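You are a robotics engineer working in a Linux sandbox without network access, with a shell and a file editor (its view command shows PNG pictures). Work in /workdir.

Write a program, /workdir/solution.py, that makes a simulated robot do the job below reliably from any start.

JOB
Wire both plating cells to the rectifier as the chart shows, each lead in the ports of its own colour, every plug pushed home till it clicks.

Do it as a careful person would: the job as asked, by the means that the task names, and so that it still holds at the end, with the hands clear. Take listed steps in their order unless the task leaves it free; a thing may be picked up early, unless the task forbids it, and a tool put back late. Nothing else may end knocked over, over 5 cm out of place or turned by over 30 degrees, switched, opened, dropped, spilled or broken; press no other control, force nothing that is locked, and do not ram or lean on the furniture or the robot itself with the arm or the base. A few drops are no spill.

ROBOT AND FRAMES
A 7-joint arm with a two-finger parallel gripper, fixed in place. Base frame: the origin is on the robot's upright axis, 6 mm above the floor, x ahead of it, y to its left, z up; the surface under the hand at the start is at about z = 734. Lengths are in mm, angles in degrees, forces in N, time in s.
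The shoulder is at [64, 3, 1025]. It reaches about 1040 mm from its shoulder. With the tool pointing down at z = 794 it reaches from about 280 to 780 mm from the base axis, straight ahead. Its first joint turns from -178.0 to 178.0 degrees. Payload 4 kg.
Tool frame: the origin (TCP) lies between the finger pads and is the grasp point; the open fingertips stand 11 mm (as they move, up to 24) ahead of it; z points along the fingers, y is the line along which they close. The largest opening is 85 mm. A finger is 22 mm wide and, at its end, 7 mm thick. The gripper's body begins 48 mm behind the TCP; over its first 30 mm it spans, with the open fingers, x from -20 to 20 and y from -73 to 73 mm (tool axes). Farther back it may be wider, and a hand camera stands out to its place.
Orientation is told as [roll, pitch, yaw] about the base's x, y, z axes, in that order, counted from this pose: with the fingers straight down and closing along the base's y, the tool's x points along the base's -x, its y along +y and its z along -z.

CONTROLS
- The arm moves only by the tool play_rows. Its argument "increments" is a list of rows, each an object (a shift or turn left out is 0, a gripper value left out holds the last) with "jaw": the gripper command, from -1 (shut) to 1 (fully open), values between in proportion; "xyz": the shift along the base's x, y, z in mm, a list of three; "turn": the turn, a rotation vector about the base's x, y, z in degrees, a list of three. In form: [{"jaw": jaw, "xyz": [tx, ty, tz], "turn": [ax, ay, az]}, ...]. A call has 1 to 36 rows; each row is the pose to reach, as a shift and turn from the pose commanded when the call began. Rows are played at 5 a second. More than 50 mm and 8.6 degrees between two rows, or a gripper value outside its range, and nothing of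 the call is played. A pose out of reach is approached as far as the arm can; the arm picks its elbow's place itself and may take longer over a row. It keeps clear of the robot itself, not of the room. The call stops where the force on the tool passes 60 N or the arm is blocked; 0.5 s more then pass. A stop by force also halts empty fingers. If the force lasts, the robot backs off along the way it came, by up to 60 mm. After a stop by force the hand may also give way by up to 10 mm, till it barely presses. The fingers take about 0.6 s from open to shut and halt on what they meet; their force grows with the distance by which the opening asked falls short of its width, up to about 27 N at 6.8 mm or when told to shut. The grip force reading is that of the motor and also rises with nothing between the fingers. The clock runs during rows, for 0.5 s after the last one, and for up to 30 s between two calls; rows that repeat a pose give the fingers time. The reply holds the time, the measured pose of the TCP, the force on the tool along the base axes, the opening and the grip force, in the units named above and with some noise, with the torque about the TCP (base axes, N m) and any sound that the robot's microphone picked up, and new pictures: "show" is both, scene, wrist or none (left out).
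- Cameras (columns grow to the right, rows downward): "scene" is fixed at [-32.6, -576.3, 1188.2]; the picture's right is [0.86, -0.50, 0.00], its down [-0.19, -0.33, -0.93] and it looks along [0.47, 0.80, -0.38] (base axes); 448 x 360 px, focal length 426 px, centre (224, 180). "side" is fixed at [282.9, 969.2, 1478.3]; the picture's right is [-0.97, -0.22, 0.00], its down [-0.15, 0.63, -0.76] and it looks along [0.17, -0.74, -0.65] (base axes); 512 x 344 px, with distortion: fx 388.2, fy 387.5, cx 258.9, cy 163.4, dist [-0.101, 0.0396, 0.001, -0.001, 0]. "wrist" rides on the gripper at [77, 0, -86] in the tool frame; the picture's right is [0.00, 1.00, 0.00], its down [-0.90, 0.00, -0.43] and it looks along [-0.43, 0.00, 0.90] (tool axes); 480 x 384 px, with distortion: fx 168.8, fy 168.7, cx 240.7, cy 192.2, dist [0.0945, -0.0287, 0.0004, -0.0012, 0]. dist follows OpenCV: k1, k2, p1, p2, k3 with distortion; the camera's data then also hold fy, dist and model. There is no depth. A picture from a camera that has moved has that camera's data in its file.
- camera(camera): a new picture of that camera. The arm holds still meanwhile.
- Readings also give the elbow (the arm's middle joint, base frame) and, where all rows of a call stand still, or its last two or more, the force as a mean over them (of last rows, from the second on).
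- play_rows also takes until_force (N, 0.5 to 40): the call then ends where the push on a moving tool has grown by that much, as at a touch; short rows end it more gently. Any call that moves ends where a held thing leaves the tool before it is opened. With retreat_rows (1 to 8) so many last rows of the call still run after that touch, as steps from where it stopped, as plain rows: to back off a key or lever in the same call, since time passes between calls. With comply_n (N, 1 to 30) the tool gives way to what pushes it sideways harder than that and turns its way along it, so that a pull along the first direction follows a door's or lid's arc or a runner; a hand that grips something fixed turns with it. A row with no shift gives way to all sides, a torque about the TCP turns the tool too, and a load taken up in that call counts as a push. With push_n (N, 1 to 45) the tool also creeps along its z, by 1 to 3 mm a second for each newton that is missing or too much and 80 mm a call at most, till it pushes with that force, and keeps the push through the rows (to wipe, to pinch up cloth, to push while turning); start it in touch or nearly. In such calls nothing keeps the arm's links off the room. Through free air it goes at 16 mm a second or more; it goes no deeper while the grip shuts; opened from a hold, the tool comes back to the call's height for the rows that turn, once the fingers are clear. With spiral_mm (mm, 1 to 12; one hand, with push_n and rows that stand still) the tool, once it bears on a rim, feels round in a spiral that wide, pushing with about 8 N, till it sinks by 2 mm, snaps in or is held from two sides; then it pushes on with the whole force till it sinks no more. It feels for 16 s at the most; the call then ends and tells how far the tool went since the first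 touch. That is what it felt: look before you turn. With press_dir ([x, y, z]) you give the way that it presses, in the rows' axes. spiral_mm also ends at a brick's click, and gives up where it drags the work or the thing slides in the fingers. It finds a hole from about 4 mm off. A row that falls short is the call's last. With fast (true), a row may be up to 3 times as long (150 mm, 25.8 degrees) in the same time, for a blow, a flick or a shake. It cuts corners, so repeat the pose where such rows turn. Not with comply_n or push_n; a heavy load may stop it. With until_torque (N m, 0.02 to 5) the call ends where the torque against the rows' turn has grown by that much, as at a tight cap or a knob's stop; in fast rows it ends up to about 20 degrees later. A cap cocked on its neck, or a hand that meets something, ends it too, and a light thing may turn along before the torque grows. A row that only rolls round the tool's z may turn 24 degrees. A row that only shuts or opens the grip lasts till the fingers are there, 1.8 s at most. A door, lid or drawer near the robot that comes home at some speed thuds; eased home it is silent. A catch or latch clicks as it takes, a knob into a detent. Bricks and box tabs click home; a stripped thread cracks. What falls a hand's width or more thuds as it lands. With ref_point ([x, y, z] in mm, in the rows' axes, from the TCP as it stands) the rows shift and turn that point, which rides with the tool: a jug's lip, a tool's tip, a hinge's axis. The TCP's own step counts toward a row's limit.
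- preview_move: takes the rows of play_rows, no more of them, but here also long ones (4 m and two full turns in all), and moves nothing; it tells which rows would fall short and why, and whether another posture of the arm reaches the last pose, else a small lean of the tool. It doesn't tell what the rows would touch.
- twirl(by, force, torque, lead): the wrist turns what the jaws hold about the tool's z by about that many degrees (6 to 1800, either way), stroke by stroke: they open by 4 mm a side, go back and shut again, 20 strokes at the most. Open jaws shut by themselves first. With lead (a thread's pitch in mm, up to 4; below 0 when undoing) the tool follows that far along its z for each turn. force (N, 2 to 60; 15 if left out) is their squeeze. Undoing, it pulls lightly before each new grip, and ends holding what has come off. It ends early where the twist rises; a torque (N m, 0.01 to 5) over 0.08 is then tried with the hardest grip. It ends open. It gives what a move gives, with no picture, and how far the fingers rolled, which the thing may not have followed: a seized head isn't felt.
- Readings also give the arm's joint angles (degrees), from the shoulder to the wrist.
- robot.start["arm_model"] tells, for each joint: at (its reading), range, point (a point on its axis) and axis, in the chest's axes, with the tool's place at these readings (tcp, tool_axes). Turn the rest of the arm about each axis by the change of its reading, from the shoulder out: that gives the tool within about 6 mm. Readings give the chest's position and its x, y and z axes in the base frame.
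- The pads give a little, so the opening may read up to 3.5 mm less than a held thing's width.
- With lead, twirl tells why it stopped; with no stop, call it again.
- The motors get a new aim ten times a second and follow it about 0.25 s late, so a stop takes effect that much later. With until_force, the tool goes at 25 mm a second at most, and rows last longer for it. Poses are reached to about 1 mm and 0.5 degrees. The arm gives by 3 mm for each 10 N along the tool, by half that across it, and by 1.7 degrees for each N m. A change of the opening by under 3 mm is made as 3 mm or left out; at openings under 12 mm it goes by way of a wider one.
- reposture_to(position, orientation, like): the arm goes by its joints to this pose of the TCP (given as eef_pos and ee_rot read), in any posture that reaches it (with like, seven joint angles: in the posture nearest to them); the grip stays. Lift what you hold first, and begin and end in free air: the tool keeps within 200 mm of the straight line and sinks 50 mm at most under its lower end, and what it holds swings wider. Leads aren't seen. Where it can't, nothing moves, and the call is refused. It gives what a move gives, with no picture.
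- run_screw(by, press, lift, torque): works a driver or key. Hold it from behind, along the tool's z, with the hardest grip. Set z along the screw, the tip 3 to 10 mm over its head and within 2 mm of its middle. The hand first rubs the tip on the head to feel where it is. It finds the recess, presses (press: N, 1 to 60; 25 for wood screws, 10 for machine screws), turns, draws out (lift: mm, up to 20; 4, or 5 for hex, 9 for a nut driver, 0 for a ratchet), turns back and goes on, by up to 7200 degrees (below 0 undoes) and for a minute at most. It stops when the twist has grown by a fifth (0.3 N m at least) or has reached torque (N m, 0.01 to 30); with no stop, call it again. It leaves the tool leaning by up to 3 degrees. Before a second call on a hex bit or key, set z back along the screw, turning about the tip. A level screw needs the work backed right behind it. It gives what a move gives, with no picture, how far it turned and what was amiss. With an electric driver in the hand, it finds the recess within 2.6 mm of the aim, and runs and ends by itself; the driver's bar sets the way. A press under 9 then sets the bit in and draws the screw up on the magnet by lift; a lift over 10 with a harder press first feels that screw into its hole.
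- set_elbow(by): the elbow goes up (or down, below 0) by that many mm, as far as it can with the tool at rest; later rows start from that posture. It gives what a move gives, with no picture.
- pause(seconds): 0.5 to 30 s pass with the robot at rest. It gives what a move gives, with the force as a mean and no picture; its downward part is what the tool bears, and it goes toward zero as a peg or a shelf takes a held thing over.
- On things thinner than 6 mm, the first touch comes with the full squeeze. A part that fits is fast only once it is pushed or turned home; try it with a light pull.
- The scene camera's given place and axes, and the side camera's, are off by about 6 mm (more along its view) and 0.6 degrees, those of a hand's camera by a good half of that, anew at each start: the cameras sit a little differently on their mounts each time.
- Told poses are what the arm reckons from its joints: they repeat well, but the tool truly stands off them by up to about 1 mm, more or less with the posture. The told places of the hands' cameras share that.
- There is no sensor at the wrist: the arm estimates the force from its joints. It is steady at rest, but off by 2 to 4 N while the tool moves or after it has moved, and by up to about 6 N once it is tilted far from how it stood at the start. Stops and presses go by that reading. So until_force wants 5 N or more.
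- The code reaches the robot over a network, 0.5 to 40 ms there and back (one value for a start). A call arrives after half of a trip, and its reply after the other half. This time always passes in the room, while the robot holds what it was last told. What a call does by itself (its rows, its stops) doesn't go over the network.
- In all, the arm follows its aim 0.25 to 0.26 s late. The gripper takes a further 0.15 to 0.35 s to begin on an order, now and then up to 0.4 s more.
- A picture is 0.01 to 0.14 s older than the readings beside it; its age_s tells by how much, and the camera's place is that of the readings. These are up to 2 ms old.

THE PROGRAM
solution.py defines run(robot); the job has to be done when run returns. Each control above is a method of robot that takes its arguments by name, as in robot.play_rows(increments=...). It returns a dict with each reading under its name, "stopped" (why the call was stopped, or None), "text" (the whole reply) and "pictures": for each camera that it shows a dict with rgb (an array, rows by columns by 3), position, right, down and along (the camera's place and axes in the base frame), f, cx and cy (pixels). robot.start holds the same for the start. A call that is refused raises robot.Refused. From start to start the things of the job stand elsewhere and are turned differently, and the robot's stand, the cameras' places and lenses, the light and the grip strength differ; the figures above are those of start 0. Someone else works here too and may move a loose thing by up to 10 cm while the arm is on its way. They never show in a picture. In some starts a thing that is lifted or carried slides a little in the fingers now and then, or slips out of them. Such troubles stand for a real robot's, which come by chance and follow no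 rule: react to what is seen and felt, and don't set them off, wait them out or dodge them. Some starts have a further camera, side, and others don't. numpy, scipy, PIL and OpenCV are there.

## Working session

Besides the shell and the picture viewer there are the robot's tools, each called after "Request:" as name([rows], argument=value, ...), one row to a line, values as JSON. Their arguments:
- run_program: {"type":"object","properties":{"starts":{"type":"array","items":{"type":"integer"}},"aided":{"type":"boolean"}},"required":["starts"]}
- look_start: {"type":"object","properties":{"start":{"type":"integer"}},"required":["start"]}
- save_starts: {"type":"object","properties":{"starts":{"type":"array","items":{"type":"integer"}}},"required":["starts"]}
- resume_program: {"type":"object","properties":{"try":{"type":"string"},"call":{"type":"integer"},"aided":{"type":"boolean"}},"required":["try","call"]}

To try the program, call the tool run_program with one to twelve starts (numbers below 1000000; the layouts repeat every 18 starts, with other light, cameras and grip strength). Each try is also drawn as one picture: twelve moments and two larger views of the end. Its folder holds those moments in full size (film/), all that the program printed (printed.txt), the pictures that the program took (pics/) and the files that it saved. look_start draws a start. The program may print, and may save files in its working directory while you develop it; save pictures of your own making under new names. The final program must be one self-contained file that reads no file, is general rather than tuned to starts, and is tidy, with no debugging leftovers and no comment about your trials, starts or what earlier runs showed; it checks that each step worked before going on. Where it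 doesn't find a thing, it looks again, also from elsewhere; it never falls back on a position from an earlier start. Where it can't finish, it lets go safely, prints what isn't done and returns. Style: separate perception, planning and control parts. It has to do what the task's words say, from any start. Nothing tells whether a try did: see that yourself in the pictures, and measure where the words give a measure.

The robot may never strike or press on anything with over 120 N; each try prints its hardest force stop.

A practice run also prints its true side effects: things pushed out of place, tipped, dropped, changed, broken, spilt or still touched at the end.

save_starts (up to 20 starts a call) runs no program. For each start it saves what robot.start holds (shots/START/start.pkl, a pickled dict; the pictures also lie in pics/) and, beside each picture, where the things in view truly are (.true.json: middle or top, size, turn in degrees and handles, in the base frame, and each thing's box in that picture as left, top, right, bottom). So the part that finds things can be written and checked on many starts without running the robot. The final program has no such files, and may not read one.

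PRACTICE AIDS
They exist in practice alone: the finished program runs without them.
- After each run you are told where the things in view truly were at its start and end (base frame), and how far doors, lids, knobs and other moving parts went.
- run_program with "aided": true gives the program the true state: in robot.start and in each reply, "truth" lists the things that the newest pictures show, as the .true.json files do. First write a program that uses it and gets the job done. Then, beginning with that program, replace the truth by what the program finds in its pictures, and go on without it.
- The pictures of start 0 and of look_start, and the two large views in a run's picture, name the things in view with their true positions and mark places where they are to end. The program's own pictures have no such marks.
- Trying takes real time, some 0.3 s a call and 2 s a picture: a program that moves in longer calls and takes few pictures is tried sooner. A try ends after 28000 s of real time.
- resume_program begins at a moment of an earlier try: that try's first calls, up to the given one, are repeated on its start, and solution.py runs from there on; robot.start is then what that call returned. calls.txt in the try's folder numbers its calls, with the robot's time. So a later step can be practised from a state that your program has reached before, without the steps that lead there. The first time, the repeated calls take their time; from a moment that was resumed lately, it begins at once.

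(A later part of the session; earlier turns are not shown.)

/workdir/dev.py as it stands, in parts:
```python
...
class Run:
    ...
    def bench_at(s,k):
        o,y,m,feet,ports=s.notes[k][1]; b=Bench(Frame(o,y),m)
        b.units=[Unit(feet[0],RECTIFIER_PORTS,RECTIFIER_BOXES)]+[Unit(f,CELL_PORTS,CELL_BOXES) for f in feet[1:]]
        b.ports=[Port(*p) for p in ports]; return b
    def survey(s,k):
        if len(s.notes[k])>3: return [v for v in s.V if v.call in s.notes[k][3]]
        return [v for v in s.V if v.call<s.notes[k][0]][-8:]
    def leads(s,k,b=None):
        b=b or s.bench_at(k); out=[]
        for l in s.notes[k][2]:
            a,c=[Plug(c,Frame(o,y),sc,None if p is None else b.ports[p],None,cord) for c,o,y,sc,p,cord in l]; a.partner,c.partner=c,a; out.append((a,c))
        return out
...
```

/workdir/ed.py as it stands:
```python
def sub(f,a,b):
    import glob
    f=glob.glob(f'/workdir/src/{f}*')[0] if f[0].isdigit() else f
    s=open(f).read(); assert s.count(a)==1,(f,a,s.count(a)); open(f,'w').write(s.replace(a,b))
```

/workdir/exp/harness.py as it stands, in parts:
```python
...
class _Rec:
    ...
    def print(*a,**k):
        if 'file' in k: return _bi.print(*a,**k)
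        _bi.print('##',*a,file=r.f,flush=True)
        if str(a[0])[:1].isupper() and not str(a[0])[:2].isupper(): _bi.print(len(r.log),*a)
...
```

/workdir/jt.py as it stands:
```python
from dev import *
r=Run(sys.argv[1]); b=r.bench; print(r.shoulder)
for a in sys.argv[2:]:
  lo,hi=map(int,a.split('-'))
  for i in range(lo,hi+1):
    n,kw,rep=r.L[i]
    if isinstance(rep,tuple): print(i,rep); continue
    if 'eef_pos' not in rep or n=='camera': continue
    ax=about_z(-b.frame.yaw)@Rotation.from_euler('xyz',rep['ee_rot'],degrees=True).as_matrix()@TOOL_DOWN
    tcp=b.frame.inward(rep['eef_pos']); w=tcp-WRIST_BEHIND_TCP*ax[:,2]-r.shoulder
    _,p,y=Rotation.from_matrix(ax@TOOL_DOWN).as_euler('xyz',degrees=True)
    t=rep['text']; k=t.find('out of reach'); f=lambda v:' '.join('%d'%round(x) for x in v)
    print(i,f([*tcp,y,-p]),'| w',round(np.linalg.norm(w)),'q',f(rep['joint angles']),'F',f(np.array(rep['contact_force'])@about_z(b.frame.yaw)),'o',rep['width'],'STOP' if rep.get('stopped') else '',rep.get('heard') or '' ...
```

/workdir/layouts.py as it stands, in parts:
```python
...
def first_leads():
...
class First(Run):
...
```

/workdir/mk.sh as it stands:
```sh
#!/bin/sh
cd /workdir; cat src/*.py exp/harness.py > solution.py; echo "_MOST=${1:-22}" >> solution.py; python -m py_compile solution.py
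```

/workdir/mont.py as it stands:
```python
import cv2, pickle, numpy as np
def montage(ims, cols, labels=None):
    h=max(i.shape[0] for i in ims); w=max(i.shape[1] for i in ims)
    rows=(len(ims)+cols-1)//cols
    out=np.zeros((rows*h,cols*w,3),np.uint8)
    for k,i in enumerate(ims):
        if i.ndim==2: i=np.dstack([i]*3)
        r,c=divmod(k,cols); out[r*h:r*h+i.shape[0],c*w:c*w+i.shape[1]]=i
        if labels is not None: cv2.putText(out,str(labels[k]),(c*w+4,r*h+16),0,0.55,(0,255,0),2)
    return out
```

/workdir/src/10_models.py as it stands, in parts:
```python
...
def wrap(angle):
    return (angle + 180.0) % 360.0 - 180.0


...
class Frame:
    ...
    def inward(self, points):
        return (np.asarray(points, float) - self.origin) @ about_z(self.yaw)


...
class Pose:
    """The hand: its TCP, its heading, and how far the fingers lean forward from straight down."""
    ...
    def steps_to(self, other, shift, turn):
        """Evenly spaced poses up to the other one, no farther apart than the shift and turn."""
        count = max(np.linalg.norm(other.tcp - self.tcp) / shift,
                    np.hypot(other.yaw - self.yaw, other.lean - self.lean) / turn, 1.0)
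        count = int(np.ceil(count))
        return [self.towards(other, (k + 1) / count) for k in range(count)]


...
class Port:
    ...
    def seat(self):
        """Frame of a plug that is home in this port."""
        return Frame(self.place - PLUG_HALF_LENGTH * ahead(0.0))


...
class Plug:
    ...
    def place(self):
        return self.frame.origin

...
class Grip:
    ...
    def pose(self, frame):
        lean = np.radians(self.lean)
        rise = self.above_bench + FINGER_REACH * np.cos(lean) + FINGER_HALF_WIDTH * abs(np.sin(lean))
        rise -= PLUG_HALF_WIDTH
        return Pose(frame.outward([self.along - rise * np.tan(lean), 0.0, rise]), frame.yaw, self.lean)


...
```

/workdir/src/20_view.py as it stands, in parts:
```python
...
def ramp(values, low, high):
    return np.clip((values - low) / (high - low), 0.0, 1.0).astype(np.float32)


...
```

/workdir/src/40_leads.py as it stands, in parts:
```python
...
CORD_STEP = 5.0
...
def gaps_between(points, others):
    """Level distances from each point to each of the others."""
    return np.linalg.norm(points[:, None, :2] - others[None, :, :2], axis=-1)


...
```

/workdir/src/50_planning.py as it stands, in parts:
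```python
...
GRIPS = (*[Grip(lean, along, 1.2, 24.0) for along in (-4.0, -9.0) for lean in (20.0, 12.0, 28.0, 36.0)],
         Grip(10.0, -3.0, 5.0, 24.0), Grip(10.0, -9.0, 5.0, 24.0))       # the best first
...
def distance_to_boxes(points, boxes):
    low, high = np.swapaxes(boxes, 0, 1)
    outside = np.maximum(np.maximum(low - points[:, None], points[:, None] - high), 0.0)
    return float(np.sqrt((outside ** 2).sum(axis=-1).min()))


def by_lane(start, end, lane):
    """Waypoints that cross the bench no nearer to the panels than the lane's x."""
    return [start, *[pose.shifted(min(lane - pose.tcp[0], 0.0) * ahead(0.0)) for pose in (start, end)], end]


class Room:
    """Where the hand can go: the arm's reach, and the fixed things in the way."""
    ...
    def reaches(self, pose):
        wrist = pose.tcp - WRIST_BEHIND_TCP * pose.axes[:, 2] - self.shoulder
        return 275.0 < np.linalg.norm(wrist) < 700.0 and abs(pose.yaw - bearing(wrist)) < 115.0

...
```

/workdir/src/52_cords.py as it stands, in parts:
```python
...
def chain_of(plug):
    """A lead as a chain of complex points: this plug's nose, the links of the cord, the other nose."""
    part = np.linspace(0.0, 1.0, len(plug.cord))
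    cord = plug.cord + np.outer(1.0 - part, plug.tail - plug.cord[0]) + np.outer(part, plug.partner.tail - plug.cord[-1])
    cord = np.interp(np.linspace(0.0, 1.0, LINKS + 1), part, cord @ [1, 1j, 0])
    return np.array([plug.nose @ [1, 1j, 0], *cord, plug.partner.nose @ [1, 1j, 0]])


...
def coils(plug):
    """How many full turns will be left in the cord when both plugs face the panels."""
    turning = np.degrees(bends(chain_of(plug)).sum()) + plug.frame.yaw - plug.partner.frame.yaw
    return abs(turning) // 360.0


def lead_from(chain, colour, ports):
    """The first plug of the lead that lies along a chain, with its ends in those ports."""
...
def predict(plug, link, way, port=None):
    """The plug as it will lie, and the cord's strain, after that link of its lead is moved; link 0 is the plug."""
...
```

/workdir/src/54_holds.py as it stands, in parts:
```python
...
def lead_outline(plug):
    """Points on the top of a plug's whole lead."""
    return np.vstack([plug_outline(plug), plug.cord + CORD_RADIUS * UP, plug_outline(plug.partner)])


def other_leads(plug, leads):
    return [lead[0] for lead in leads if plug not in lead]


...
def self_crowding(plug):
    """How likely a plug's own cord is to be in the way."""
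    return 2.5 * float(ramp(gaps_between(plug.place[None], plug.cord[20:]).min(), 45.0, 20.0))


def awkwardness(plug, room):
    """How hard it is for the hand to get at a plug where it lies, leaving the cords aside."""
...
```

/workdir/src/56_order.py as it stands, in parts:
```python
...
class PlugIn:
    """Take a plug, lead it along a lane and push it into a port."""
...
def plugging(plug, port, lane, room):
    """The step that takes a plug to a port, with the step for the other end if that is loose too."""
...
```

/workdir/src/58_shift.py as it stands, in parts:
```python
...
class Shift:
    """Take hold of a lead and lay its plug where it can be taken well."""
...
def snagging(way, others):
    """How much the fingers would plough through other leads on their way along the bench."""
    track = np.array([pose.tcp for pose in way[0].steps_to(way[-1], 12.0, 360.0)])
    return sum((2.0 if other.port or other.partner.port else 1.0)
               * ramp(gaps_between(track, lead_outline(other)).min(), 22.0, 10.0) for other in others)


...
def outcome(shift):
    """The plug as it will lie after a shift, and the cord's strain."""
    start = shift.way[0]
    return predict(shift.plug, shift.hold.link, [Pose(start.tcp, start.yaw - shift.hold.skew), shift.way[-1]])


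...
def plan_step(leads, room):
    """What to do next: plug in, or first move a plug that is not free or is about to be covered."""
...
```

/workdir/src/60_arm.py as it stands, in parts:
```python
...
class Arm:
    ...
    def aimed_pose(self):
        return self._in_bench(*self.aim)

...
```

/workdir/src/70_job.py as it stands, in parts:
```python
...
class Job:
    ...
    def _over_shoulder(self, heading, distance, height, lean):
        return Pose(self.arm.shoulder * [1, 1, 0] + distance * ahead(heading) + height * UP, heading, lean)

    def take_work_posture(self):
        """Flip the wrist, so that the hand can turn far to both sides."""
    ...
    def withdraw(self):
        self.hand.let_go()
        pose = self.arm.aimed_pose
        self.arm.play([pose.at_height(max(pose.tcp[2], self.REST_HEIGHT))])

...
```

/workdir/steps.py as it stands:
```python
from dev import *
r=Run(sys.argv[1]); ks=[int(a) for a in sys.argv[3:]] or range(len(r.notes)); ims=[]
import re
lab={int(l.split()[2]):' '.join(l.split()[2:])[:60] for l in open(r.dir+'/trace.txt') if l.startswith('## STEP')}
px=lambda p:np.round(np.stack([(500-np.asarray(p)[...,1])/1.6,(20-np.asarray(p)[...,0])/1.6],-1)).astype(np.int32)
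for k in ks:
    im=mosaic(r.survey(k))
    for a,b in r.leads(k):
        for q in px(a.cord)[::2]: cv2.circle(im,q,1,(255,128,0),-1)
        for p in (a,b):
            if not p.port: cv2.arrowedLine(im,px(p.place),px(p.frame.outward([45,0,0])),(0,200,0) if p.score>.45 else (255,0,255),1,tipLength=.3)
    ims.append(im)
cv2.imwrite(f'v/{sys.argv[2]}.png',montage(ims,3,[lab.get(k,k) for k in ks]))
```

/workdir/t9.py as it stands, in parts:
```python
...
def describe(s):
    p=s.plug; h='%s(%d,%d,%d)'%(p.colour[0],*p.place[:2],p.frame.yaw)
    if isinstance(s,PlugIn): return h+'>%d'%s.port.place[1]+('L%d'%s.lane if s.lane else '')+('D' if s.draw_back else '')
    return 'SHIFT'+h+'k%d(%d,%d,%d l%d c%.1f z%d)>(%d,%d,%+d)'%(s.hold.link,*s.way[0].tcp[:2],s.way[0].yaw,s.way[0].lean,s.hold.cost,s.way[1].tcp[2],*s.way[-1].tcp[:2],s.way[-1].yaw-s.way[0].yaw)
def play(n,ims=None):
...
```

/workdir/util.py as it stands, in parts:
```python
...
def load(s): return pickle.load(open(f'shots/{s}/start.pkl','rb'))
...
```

View /workdir/v/a.png

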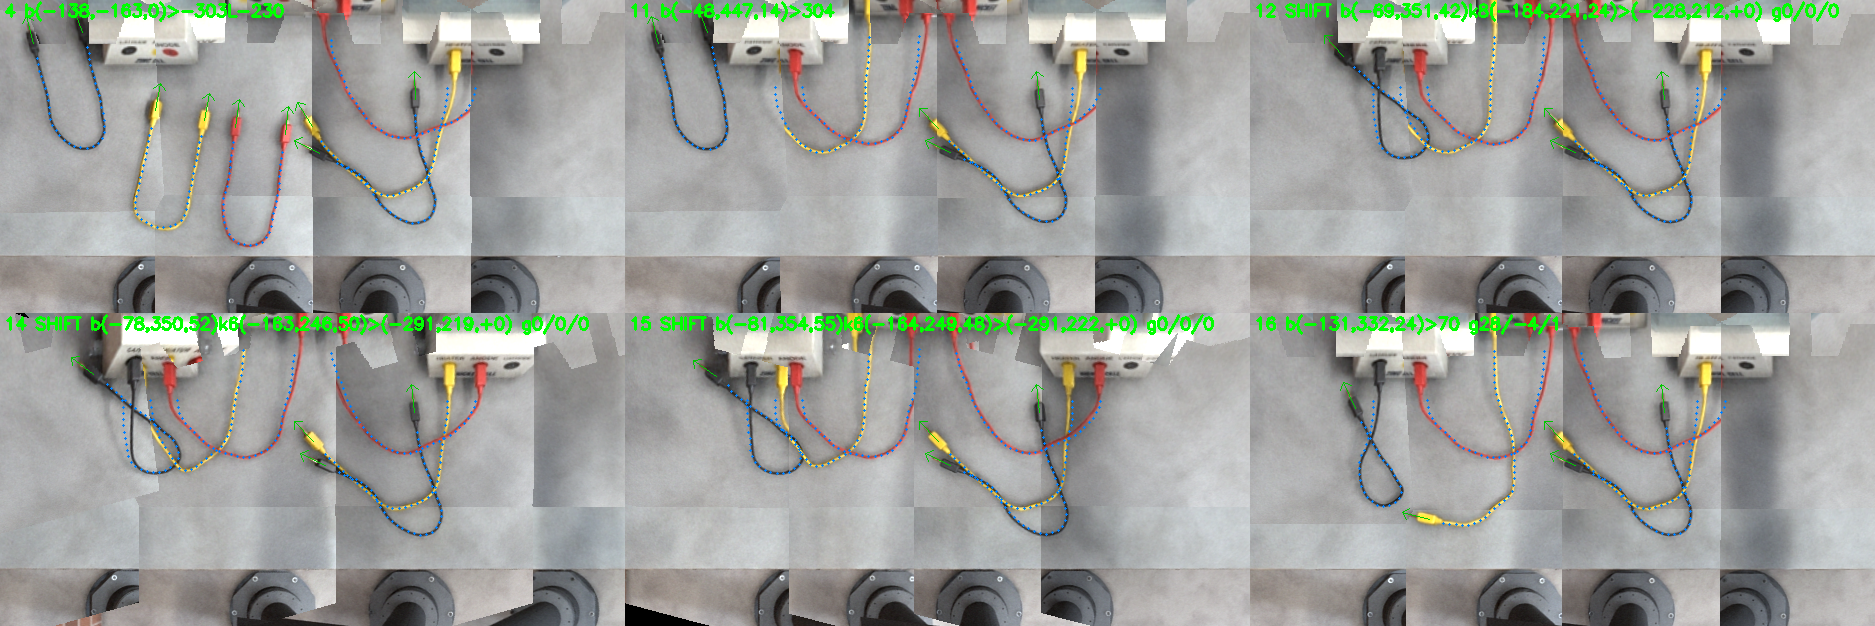

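```bash
cd /workdir && python jt.py 013_start49 194-199 651-654; cat > t13.py <<'E'
from t9 import *
# all first steps for the lead near a place: t13.py run k colour side
r=Run(sys.argv[1]); k=int(sys.argv[2]); b=r.bench_at(k); leads=r.leads(k,b); room=Room(b,r.shoulder); side=int(sys.argv[4])
lead=max((l for l in leads if l[0].colour==sys.argv[3]),key=lambda l:side*l[0].place[1])
for p in lead:
    for port in [q for q in b.ports if q.colour==p.colour and q.place[1]*side>0]:
        for lane in (0,-230,-310):
            s=plugging(p,port,lane,room); q=s.result.partner
            print(describe(s),'%.1f+%.1f'%(s.cost,s.then[0].cost),'partner %d %d %d awk %.1f self %.1f'%(*q.place[:2],q.frame.yaw,awkwardness(q,room),self_crowding(q)))
E
python t13.py 013_start49 11 black 1
```

```text
[-614.61  -86.04  291.63]
194 -149 -164 28 0 20 | w 371 q -33 47 -38 121 -86 -21 -74 F -1 1 1 o 14.1   
195 -207 -164 84 0 20 | w 322 q -40 35 -43 130 -97 -18 -65 F 5 1 -1 o 14.1 STOP  
196 -175 -163 81 1 19 | w 355 q -39 39 -45 124 -105 -22 -57 F 0 0 0 o 14.1   
197 -187 -163 81 1 20 | w 343 q -39 38 -44 126 -103 -21 -59 F 1 0 -1 o 14.1   
198 -151 -163 41 1 20 | w 371 q -33 45 -38 121 -93 -20 -67 F -1 0 0 o 14.1   
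199 -151 -164 28 1 20 | w 370 q -32 46 -36 121 -87 -20 -73 F 0 0 0 o 14.1   
651 -146 -163 27 6 12 | w 416 q -48 77 -81 111 -90 -70 -52 F 0 -2 3 o 14.1   
652 -204 -165 82 5 12 | w 367 q -55 70 -88 121 -96 -71 -55 F 4 -1 -1 o 14.1 STOP  
653 -174 -162 83 6 11 | w 400 q -51 71 -87 114 -98 -72 -50 F -1 -1 0 o 14.1   
654 -186 -162 82 6 11 | w 388 q -52 70 -87 117 -98 -71 -52 F 1 0 0 o 14.1   
b(-48,447,14)>304 0.5+3.6 partner -68 352 41 awk 2.5 self 0.0
b(-48,447,14)>304L-230 2.9+3.0 partner -134 329 61 awk 2.1 self 2.0
b(-48,447,14)>304L-310 2.2+1.6 partner -176 337 89 awk 0.6 self 0.8
b(-48,447,14)>70 2.1+7.6 partner -75 255 81 awk 3.0 self 0.0
b(-48,447,14)>70L-230 2.7+5.9 partner -222 166 139 awk 1.4 self 0.0
b(-48,447,14)>70L-310 3.3+8.7 partner -250 141 155 awk 4.1 self 0.0
b(-31,368,20)>304 2.6+2.9 partner -49 446 14 awk 0.0 self 0.0
b(-31,368,20)>304L-230 3.1+4.2 partner -100 439 2 awk 0.0 self 0.0
b(-31,368,20)>304L-310 3.5+4.2 partner -160 442 19 awk 0.0 self 0.0
b(-31,368,20)>70 3.3+3.3 partner -57 391 72 awk 2.8 self 0.0
b(-31,368,20)>70L-230 3.8+0.9 partner -183 335 85 awk 0.5 self 0.0
b(-31,368,20)>70L-310 4.3+1.3 partner -251 320 106 awk 0.9 self 0.0
```

```bash
cd /workdir && python - <<'E'
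from ed import sub
sub('50','LANES = (0.0, -230.0)              #','LANES = (0.0, -230.0, -300.0)      #')
sub('54','''    points = lead_outline(other)
    x, y, _ = plug.frame.inward(points).T
    gap, tall = np.hypot(np.maximum(np.abs(x + 4.0) - 12.0, 0.0), y), ramp(points[:, 2], 6.0, 13.0)
    woven = (gaps_between(plug.cord[:30], points).min(axis=1) < CORD_STEP) * np.linspace(0.5, 0.0, 30)
    return float(((2.0 + tall) * ramp(gap - 14.0 * tall, 30.0, 6.0)).max() + woven.max())
''','''    points = lead_outline(other)
    x, y, _ = plug.frame.inward(points).T
    gap, tall = np.hypot(np.maximum(np.abs(x + 4.0) - 12.0, 0.0), y), ramp(points[:, 2], 6.0, 13.0)
    return float(((2.0 + tall) * ramp(gap - 14.0 * tall, 30.0, 6.0)).max()) + 0.5 * weaving(plug, other)
''')
sub('54','''@functools.lru_cache(maxsize=4096)
def crowding(''','''@functools.lru_cache(maxsize=4096)
def weaving(plug, other):
    """How close behind a plug another lead crosses its cord, from 0 to 1."""
    crossings = gaps_between(plug.cord[:30], lead_outline(other)).min(axis=1) < CORD_STEP
    return float((crossings * np.linspace(1.0, 0.0, 30)).max())


@functools.lru_cache(maxsize=4096)
def crowding(''')
sub('56','''    step = PlugIn(plug, port, lane, result, awkwardness(plug, room) + strain - lane / 700.0)
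    if not plug.partner.port:
''','''    step = PlugIn(plug, port, lane, result, awkwardness(plug, room) + strain - lane / LANE_COST)
    if lane and not all(room.reaches(Pose(pose.tcp, pose.yaw, GRIPS[0].lean)) for pose in way[1].steps_to(way[2], 60, 90)):
        step.cost += 3.0
    if plug.partner.port:
        step.cost += 0.7 * awkwardness(plug, room)       # it can no longer be drawn out by the other end
    else:
''')
sub('56','''                total = cost + step.cost + 0.1 * begun + sum(crowding(step.plug, other.result) for other in others)
''','''                total = cost + step.cost + BEGUN * begun + sum(step.hindrance(other.result) for other in others)
''')
sub('56','''    draw_back: float = 0.0

''','''    draw_back: float = 0.0

    def hindrance(self, other):
        """How much another lead is in the way; a cord that passes under it would hook it on the way out to a lane."""
        hooked = bool(self.lane and (other.port or other.partner.port))
        return crowding(self.plug, other) + 2.5 * hooked * weaving(self.plug, other)

''')
sub('56','# ---- The order of the plugs ----------------------------------------------------------\n','# ---- The order of the plugs ----------------------------------------------------------\n\nLANE_COST, BEGUN, RISK, FIRST_TOO, CHOICES = 700.0, 0.1, 1.3, True, 2\n\n')
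sub('56','steps[:2] + [next(step for step in steps[2:]','steps[:CHOICES] + [next(step for step in steps[CHOICES:]')
sub('58','if risk > 1.3 and free_grip','if risk > RISK and (FIRST_TOO or not step.then) and free_grip')
sub('60','''    @property
    def why_stopped''','''    @property
    def joints(self):
        return self.reply["joint angles"]

    @property
    def why_stopped''')
sub('60','.split(" (")[0]','.split(" (")[0].split(";")[0]')
sub('70','''    def learn_bench(self):''','''    def keep_posture(self):
        """Go back to the work posture if the elbow or the wrist has swung over, or a joint is near its end."""
        _, _, elbow_roll, _, forearm_roll, wrist_bend, hand_roll = self.arm.joints
        if elbow_roll > 0.0 or wrist_bend > -5.0 or max(abs(forearm_roll), abs(hand_roll)) > 172.0:
            self.withdraw()
            self.arm.play([Pose(self._over_shoulder(self.WORK_HEADING, 420, 340, 0).tcp, self.arm.aimed_pose.yaw)])
            self.take_work_posture()

    def learn_bench(self):''')
sub('70','''                leads = self.survey(setbacks)
''','''                self.keep_posture()
                leads = self.survey(setbacks)
''')
E
rm -f first.pkl; cat > sim.py <<'E'
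import dev
from t9 import *
def noisy(fn,rng,plug,moved_port):
    k,f=dev.STIFFNESS,dev.PLUG_FRICTION
    dev.STIFFNESS*=np.exp(.3*rng.normal()); dev.PLUG_FRICTION*=np.exp(.3*rng.normal())
    res=fn(); dev.STIFFNESS,dev.PLUG_FRICTION=k,f
    q=res.partner
    if not q.port:
        s=min(1,(np.linalg.norm(q.place-plug.partner.place)+.5*abs(wrap(q.frame.yaw-plug.partner.frame.yaw)))/50)
        a=Pose(q.place,q.frame.yaw); res=predict(q,0,[a,Pose(a.tcp+s*7*rng.normal(size=3)*[1,1,0],a.yaw+s*9*rng.normal())])[0].partner
    return res
def episode(n,seed):
    rng=np.random.default_rng(100*n+seed); r=First(n); b=r.bench; leads=r.leads(0,b); out=[]; m=np.zeros(6)
    if seed:
        for i,l in enumerate(leads):
            c=chain_of(l[0]); mid=c.mean(); c2=mid+(c-mid)*np.exp(.12j*rng.normal())-abs(15*rng.normal())+15j*rng.normal(); p=lead_from(c2,l[0].colour,(None,None))
            if distance_to_boxes(lead_outline(p),b.boxes)>8: leads[i]=(p,p.partner)
    for k in range(26):
        if all(p.wired for p in b.ports): break
        room=Room(b,r.shoulder)
        try: s=plan_step(leads,room)
        except Trouble as e: out.append('X'); m[3]+=1; break
        out.append(describe(s)); others=other_leads(s.plug,leads); m[4]+=sum(weaving(s.plug,o) for o in others)
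        if isinstance(s,PlugIn):
            way=by_lane(Pose(s.plug.place,s.plug.frame.yaw),Pose(s.port.seat.origin),s.lane)
            res=noisy(lambda:predict(s.plug,0,way,s.port)[0],rng,s.plug,True); s.port.wired=True
            if s.plug.partner.port: m[5]+=coils(res)
        else: res=noisy(lambda:outcome(s)[0],rng,s.plug,False); b.attempts.append(s.way[0].tcp); m[0]+=1; m[1]+=s.hold.link>0; m[2]+=s.hold.cost
        leads=[l if s.plug not in l else (res,res.partner) for l in leads]
    else: m[3]+=1
    return m,out
if __name__=='__main__':
    for a in sys.argv[1:]: exec('dev.'+a)
    t=time.time(); R={(n,s):episode(n,s) for n in sorted(first_leads()) for s in (0,1)}
    pickle.dump(R,open('/tmp/sim_%s.pkl'%'_'.join(sys.argv[1:]),'wb'))
    print(sys.argv[1:],'shifts,cord,holdcost,dead,weave,coils',np.mean([v[0] for v in R.values()],0),[k for k,v in R.items() if v[0][3]],round(time.time()-t))
E
python -c "from layouts import *; print(sorted(first_leads()))"; export OMP_NUM_THREADS=1 OPENBLAS_NUM_THREADS=1; (python sim.py FIRST_TOO=True; python sim.py RISK=9 BEGUN=0.3) > /tmp/s1.txt & (python sim.py FIRST_TOO=False; python sim.py FIRST_TOO=False BEGUN=0.3 ) > /tmp/s2.txt; wait; cat /tmp/s1.txt /tmp/s2.txt
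```

```text
[0, 1, 2, 3, 4, 5, 6, 7, 8, 9, 10, 11, 12, 13, 14, 15, 16, 17]
['FIRST_TOO=True'] shifts,cord,holdcost,dead,weave,coils [1.17 0.06 0.36 0.   1.72 0.06] [] 258
['RISK=9', 'BEGUN=0.3'] shifts,cord,holdcost,dead,weave,coils [0.64 0.22 0.83 0.   1.71 0.06] [] 210
['FIRST_TOO=False'] shifts,cord,holdcost,dead,weave,coils [0.75 0.11 0.61 0.   2.04 0.06] [] 223
['FIRST_TOO=False', 'BEGUN=0.3'] shifts,cord,holdcost,dead,weave,coils [0.83 0.19 0.8  0.   1.84 0.06] [] 229
```

```bash
cd /workdir && python steps.py 013_start43 a 0 3 4 5 6 7 8 11 13 14 15 16; python - <<'E'
import pickle
R=pickle.load(open('/tmp/sim_FIRST_TOO=True.pkl','rb'))
for n in (7,15,3): print(n,' '.join(R[n,0][1]))
E
```

```text
7 SHIFTr(-156,-327,24)k0(-156,-327,24 l0 c0.1 z80)>(-126,-360,+0) r(-129,77,-28)>30L-230 r(-124,145,11)>216 SHIFTb(-189,273,-11)k0(-189,273,-11 l0 c0.0 z80)>(-175,316,+0) b(-179,-227,33)>-303 y(-137,-104,14)>-215L-230 b(-224,-158,44)>-70 y(-160,-33,30)>-110 r(-123,-399,25)>-259L-230 r(-171,-348,-62)>-30 y(-209,144,5)>110 y(-194,230,82)>260 b(-175,316,-11)>70 b(-162,358,65)>304
15 SHIFTr(-173,96,-2)k0(-173,96,-2 l0 c0.0 z80)>(-217,87,+0) y(-198,-28,9)>-110 SHIFTb(-164,278,19)k0(-164,278,19 l0 c0.1 z80)>(-247,296,+0) b(-220,-153,10)>-70 y(-112,-195,-36)>-215 r(-167,-390,-17)>-259 SHIFTr(-134,-312,-46)k0(-141,-304,-46 l0 c0.5 z84)>(-145,-349,+0) r(-138,-356,-46)>-30 b(-199,-245,-60)>-303 y(-219,143,-18)>110 y(-162,258,48)>260 r(-217,87,-2)>216 r(-171,8,-37)>30 b(-210,340,1)>304 b(-237,267,-7)>70
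3 b(-222,-205,11)>-303 SHIFTb(-234,-119,52)k0(-234,-119,52 l0 c0.1 z27)>(-270,-145,+0) r(-59,64,20)>30L-230 SHIFTr(-135,138,40)k0(-135,138,40 l0 c0.1 z80)>(-108,57,-45) y(-134,198,5)>110 r(-108,57,-4)>215 y(-140,284,39)>259 b(-281,200,-13)>70 b(-242,293,89)>303 y(-55,-94,1)>-215 y(-56,-17,17)>-110 r(-217,-264,-4)>-30 r(-190,-288,-95)>-259D b(-270,-145,52)>-70
```

View /workdir/v/a.png

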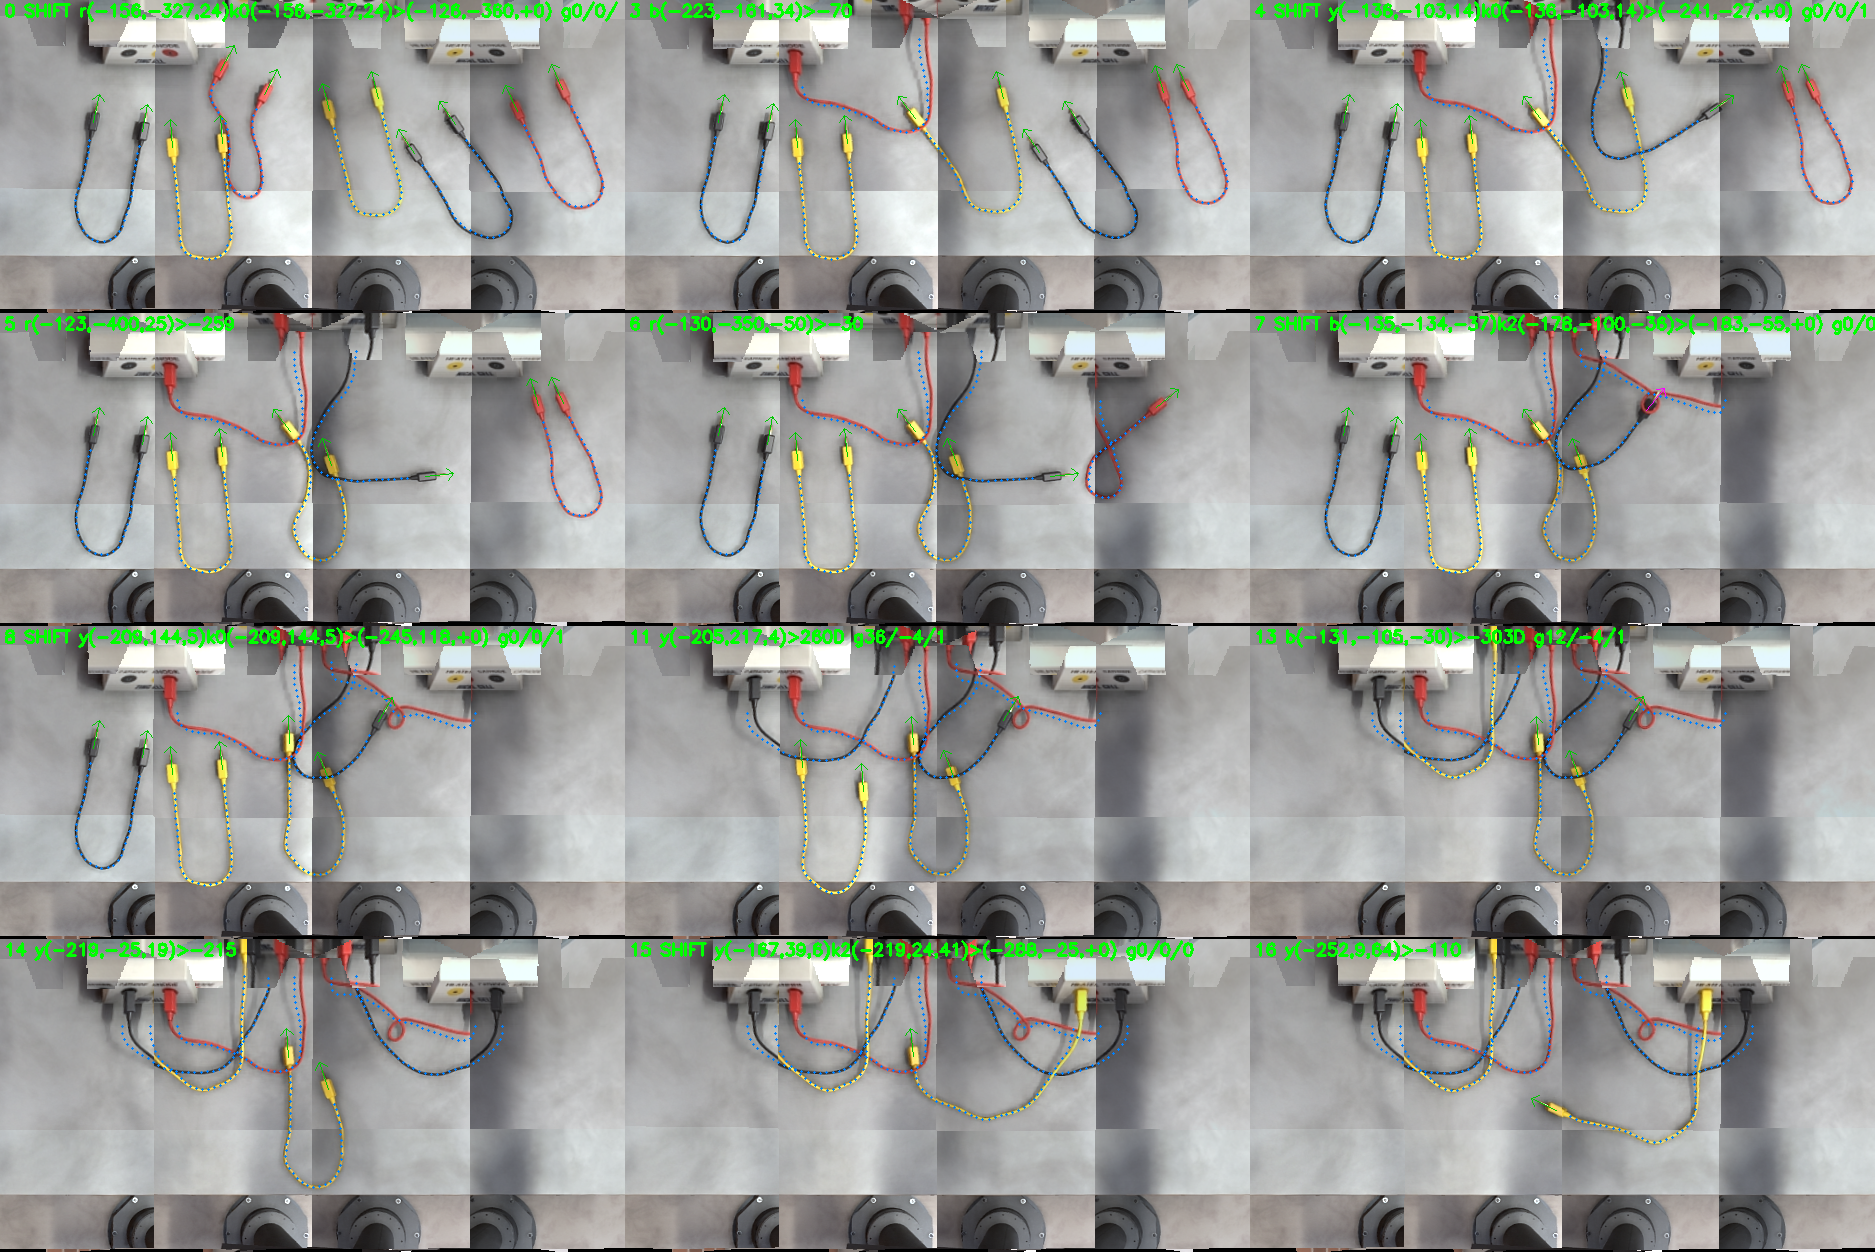

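```bash
cd /workdir && python - <<'E'
from ed import sub
sub('54','''    """How likely a plug's own cord is to be in the way."""
    return 2.5 * float(ramp(gaps_between(plug.place[None], plug.cord[20:]).min(), 45.0, 20.0))
''','''    """How likely a plug's own cord is to be in the way, or to kink because it crosses itself."""
    looped = np.triu(gaps_between(plug.cord, plug.cord) < CORD_STEP, 8).any()
    return 2.5 * float(ramp(gaps_between(plug.place[None], plug.cord[20:]).min(), 45.0, 20.0)) + 0.6 * looped
''')
sub('58','''    for distance, heading, turn in itertools''','''    dragging = sum(weaving(plug, other) for other in others)
    for distance, heading, turn in itertools''')
sub('58','''            cost = hold.cost + distance / 500.0 + abs(turn) / 400.0 + (0.0 if lifted else snagging(way, others))
            yield cost, Shift(plug, hold, way)''','''            cost = hold.cost + (1.0 + 4.0 * dragging) * distance / 500.0 + abs(turn) / 400.0
            yield cost + (0.0 if lifted else snagging(way, others)), Shift(plug, hold, way)''')
sub('56','\nLANE_COST, BEGUN, RISK, FIRST_TOO, CHOICES = 700.0, 0.1, 1.3, True, 2\n\n','')
sub('56','steps[:CHOICES] + [next(step for step in steps[CHOICES:]','steps[:2] + [next(step for step in steps[2:]')
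sub('56','LANE_COST','800.0'); sub('56','BEGUN','0.15')
sub('58','if risk > RISK and (FIRST_TOO or not step.then) and free_grip','if risk > 1.5 and free_grip')
sub('70','''        if not self.bench.ports:
            print("Not done: no plug was put in.")
        elif all(port.clicked for port in self.bench.ports):
            print("Both cells are wired, and every plug clicked home.")
        for port in self.bench.ports:
            if not port.clicked:
                print(f"Not done: the {port} " + ("holds a plug that did not click." if port.wired else "is empty."))
''','''        undone = [f"the {port} " + ("holds a plug that did not click" if port.wired else "is empty")
                  for port in self.bench.ports if not port.clicked] if self.bench.ports else ["no plug was put in"]
        print(f"Not done: {'; '.join(undone)}." if undone else "Both cells are wired, and every plug clicked home.")
''')
E
./mk.sh 34; OMP_NUM_THREADS=1 python sim.py
```

```text
[] shifts,cord,holdcost,dead,weave,coils [1.14 0.06 0.47 0.   1.7  0.06] [] 274
```

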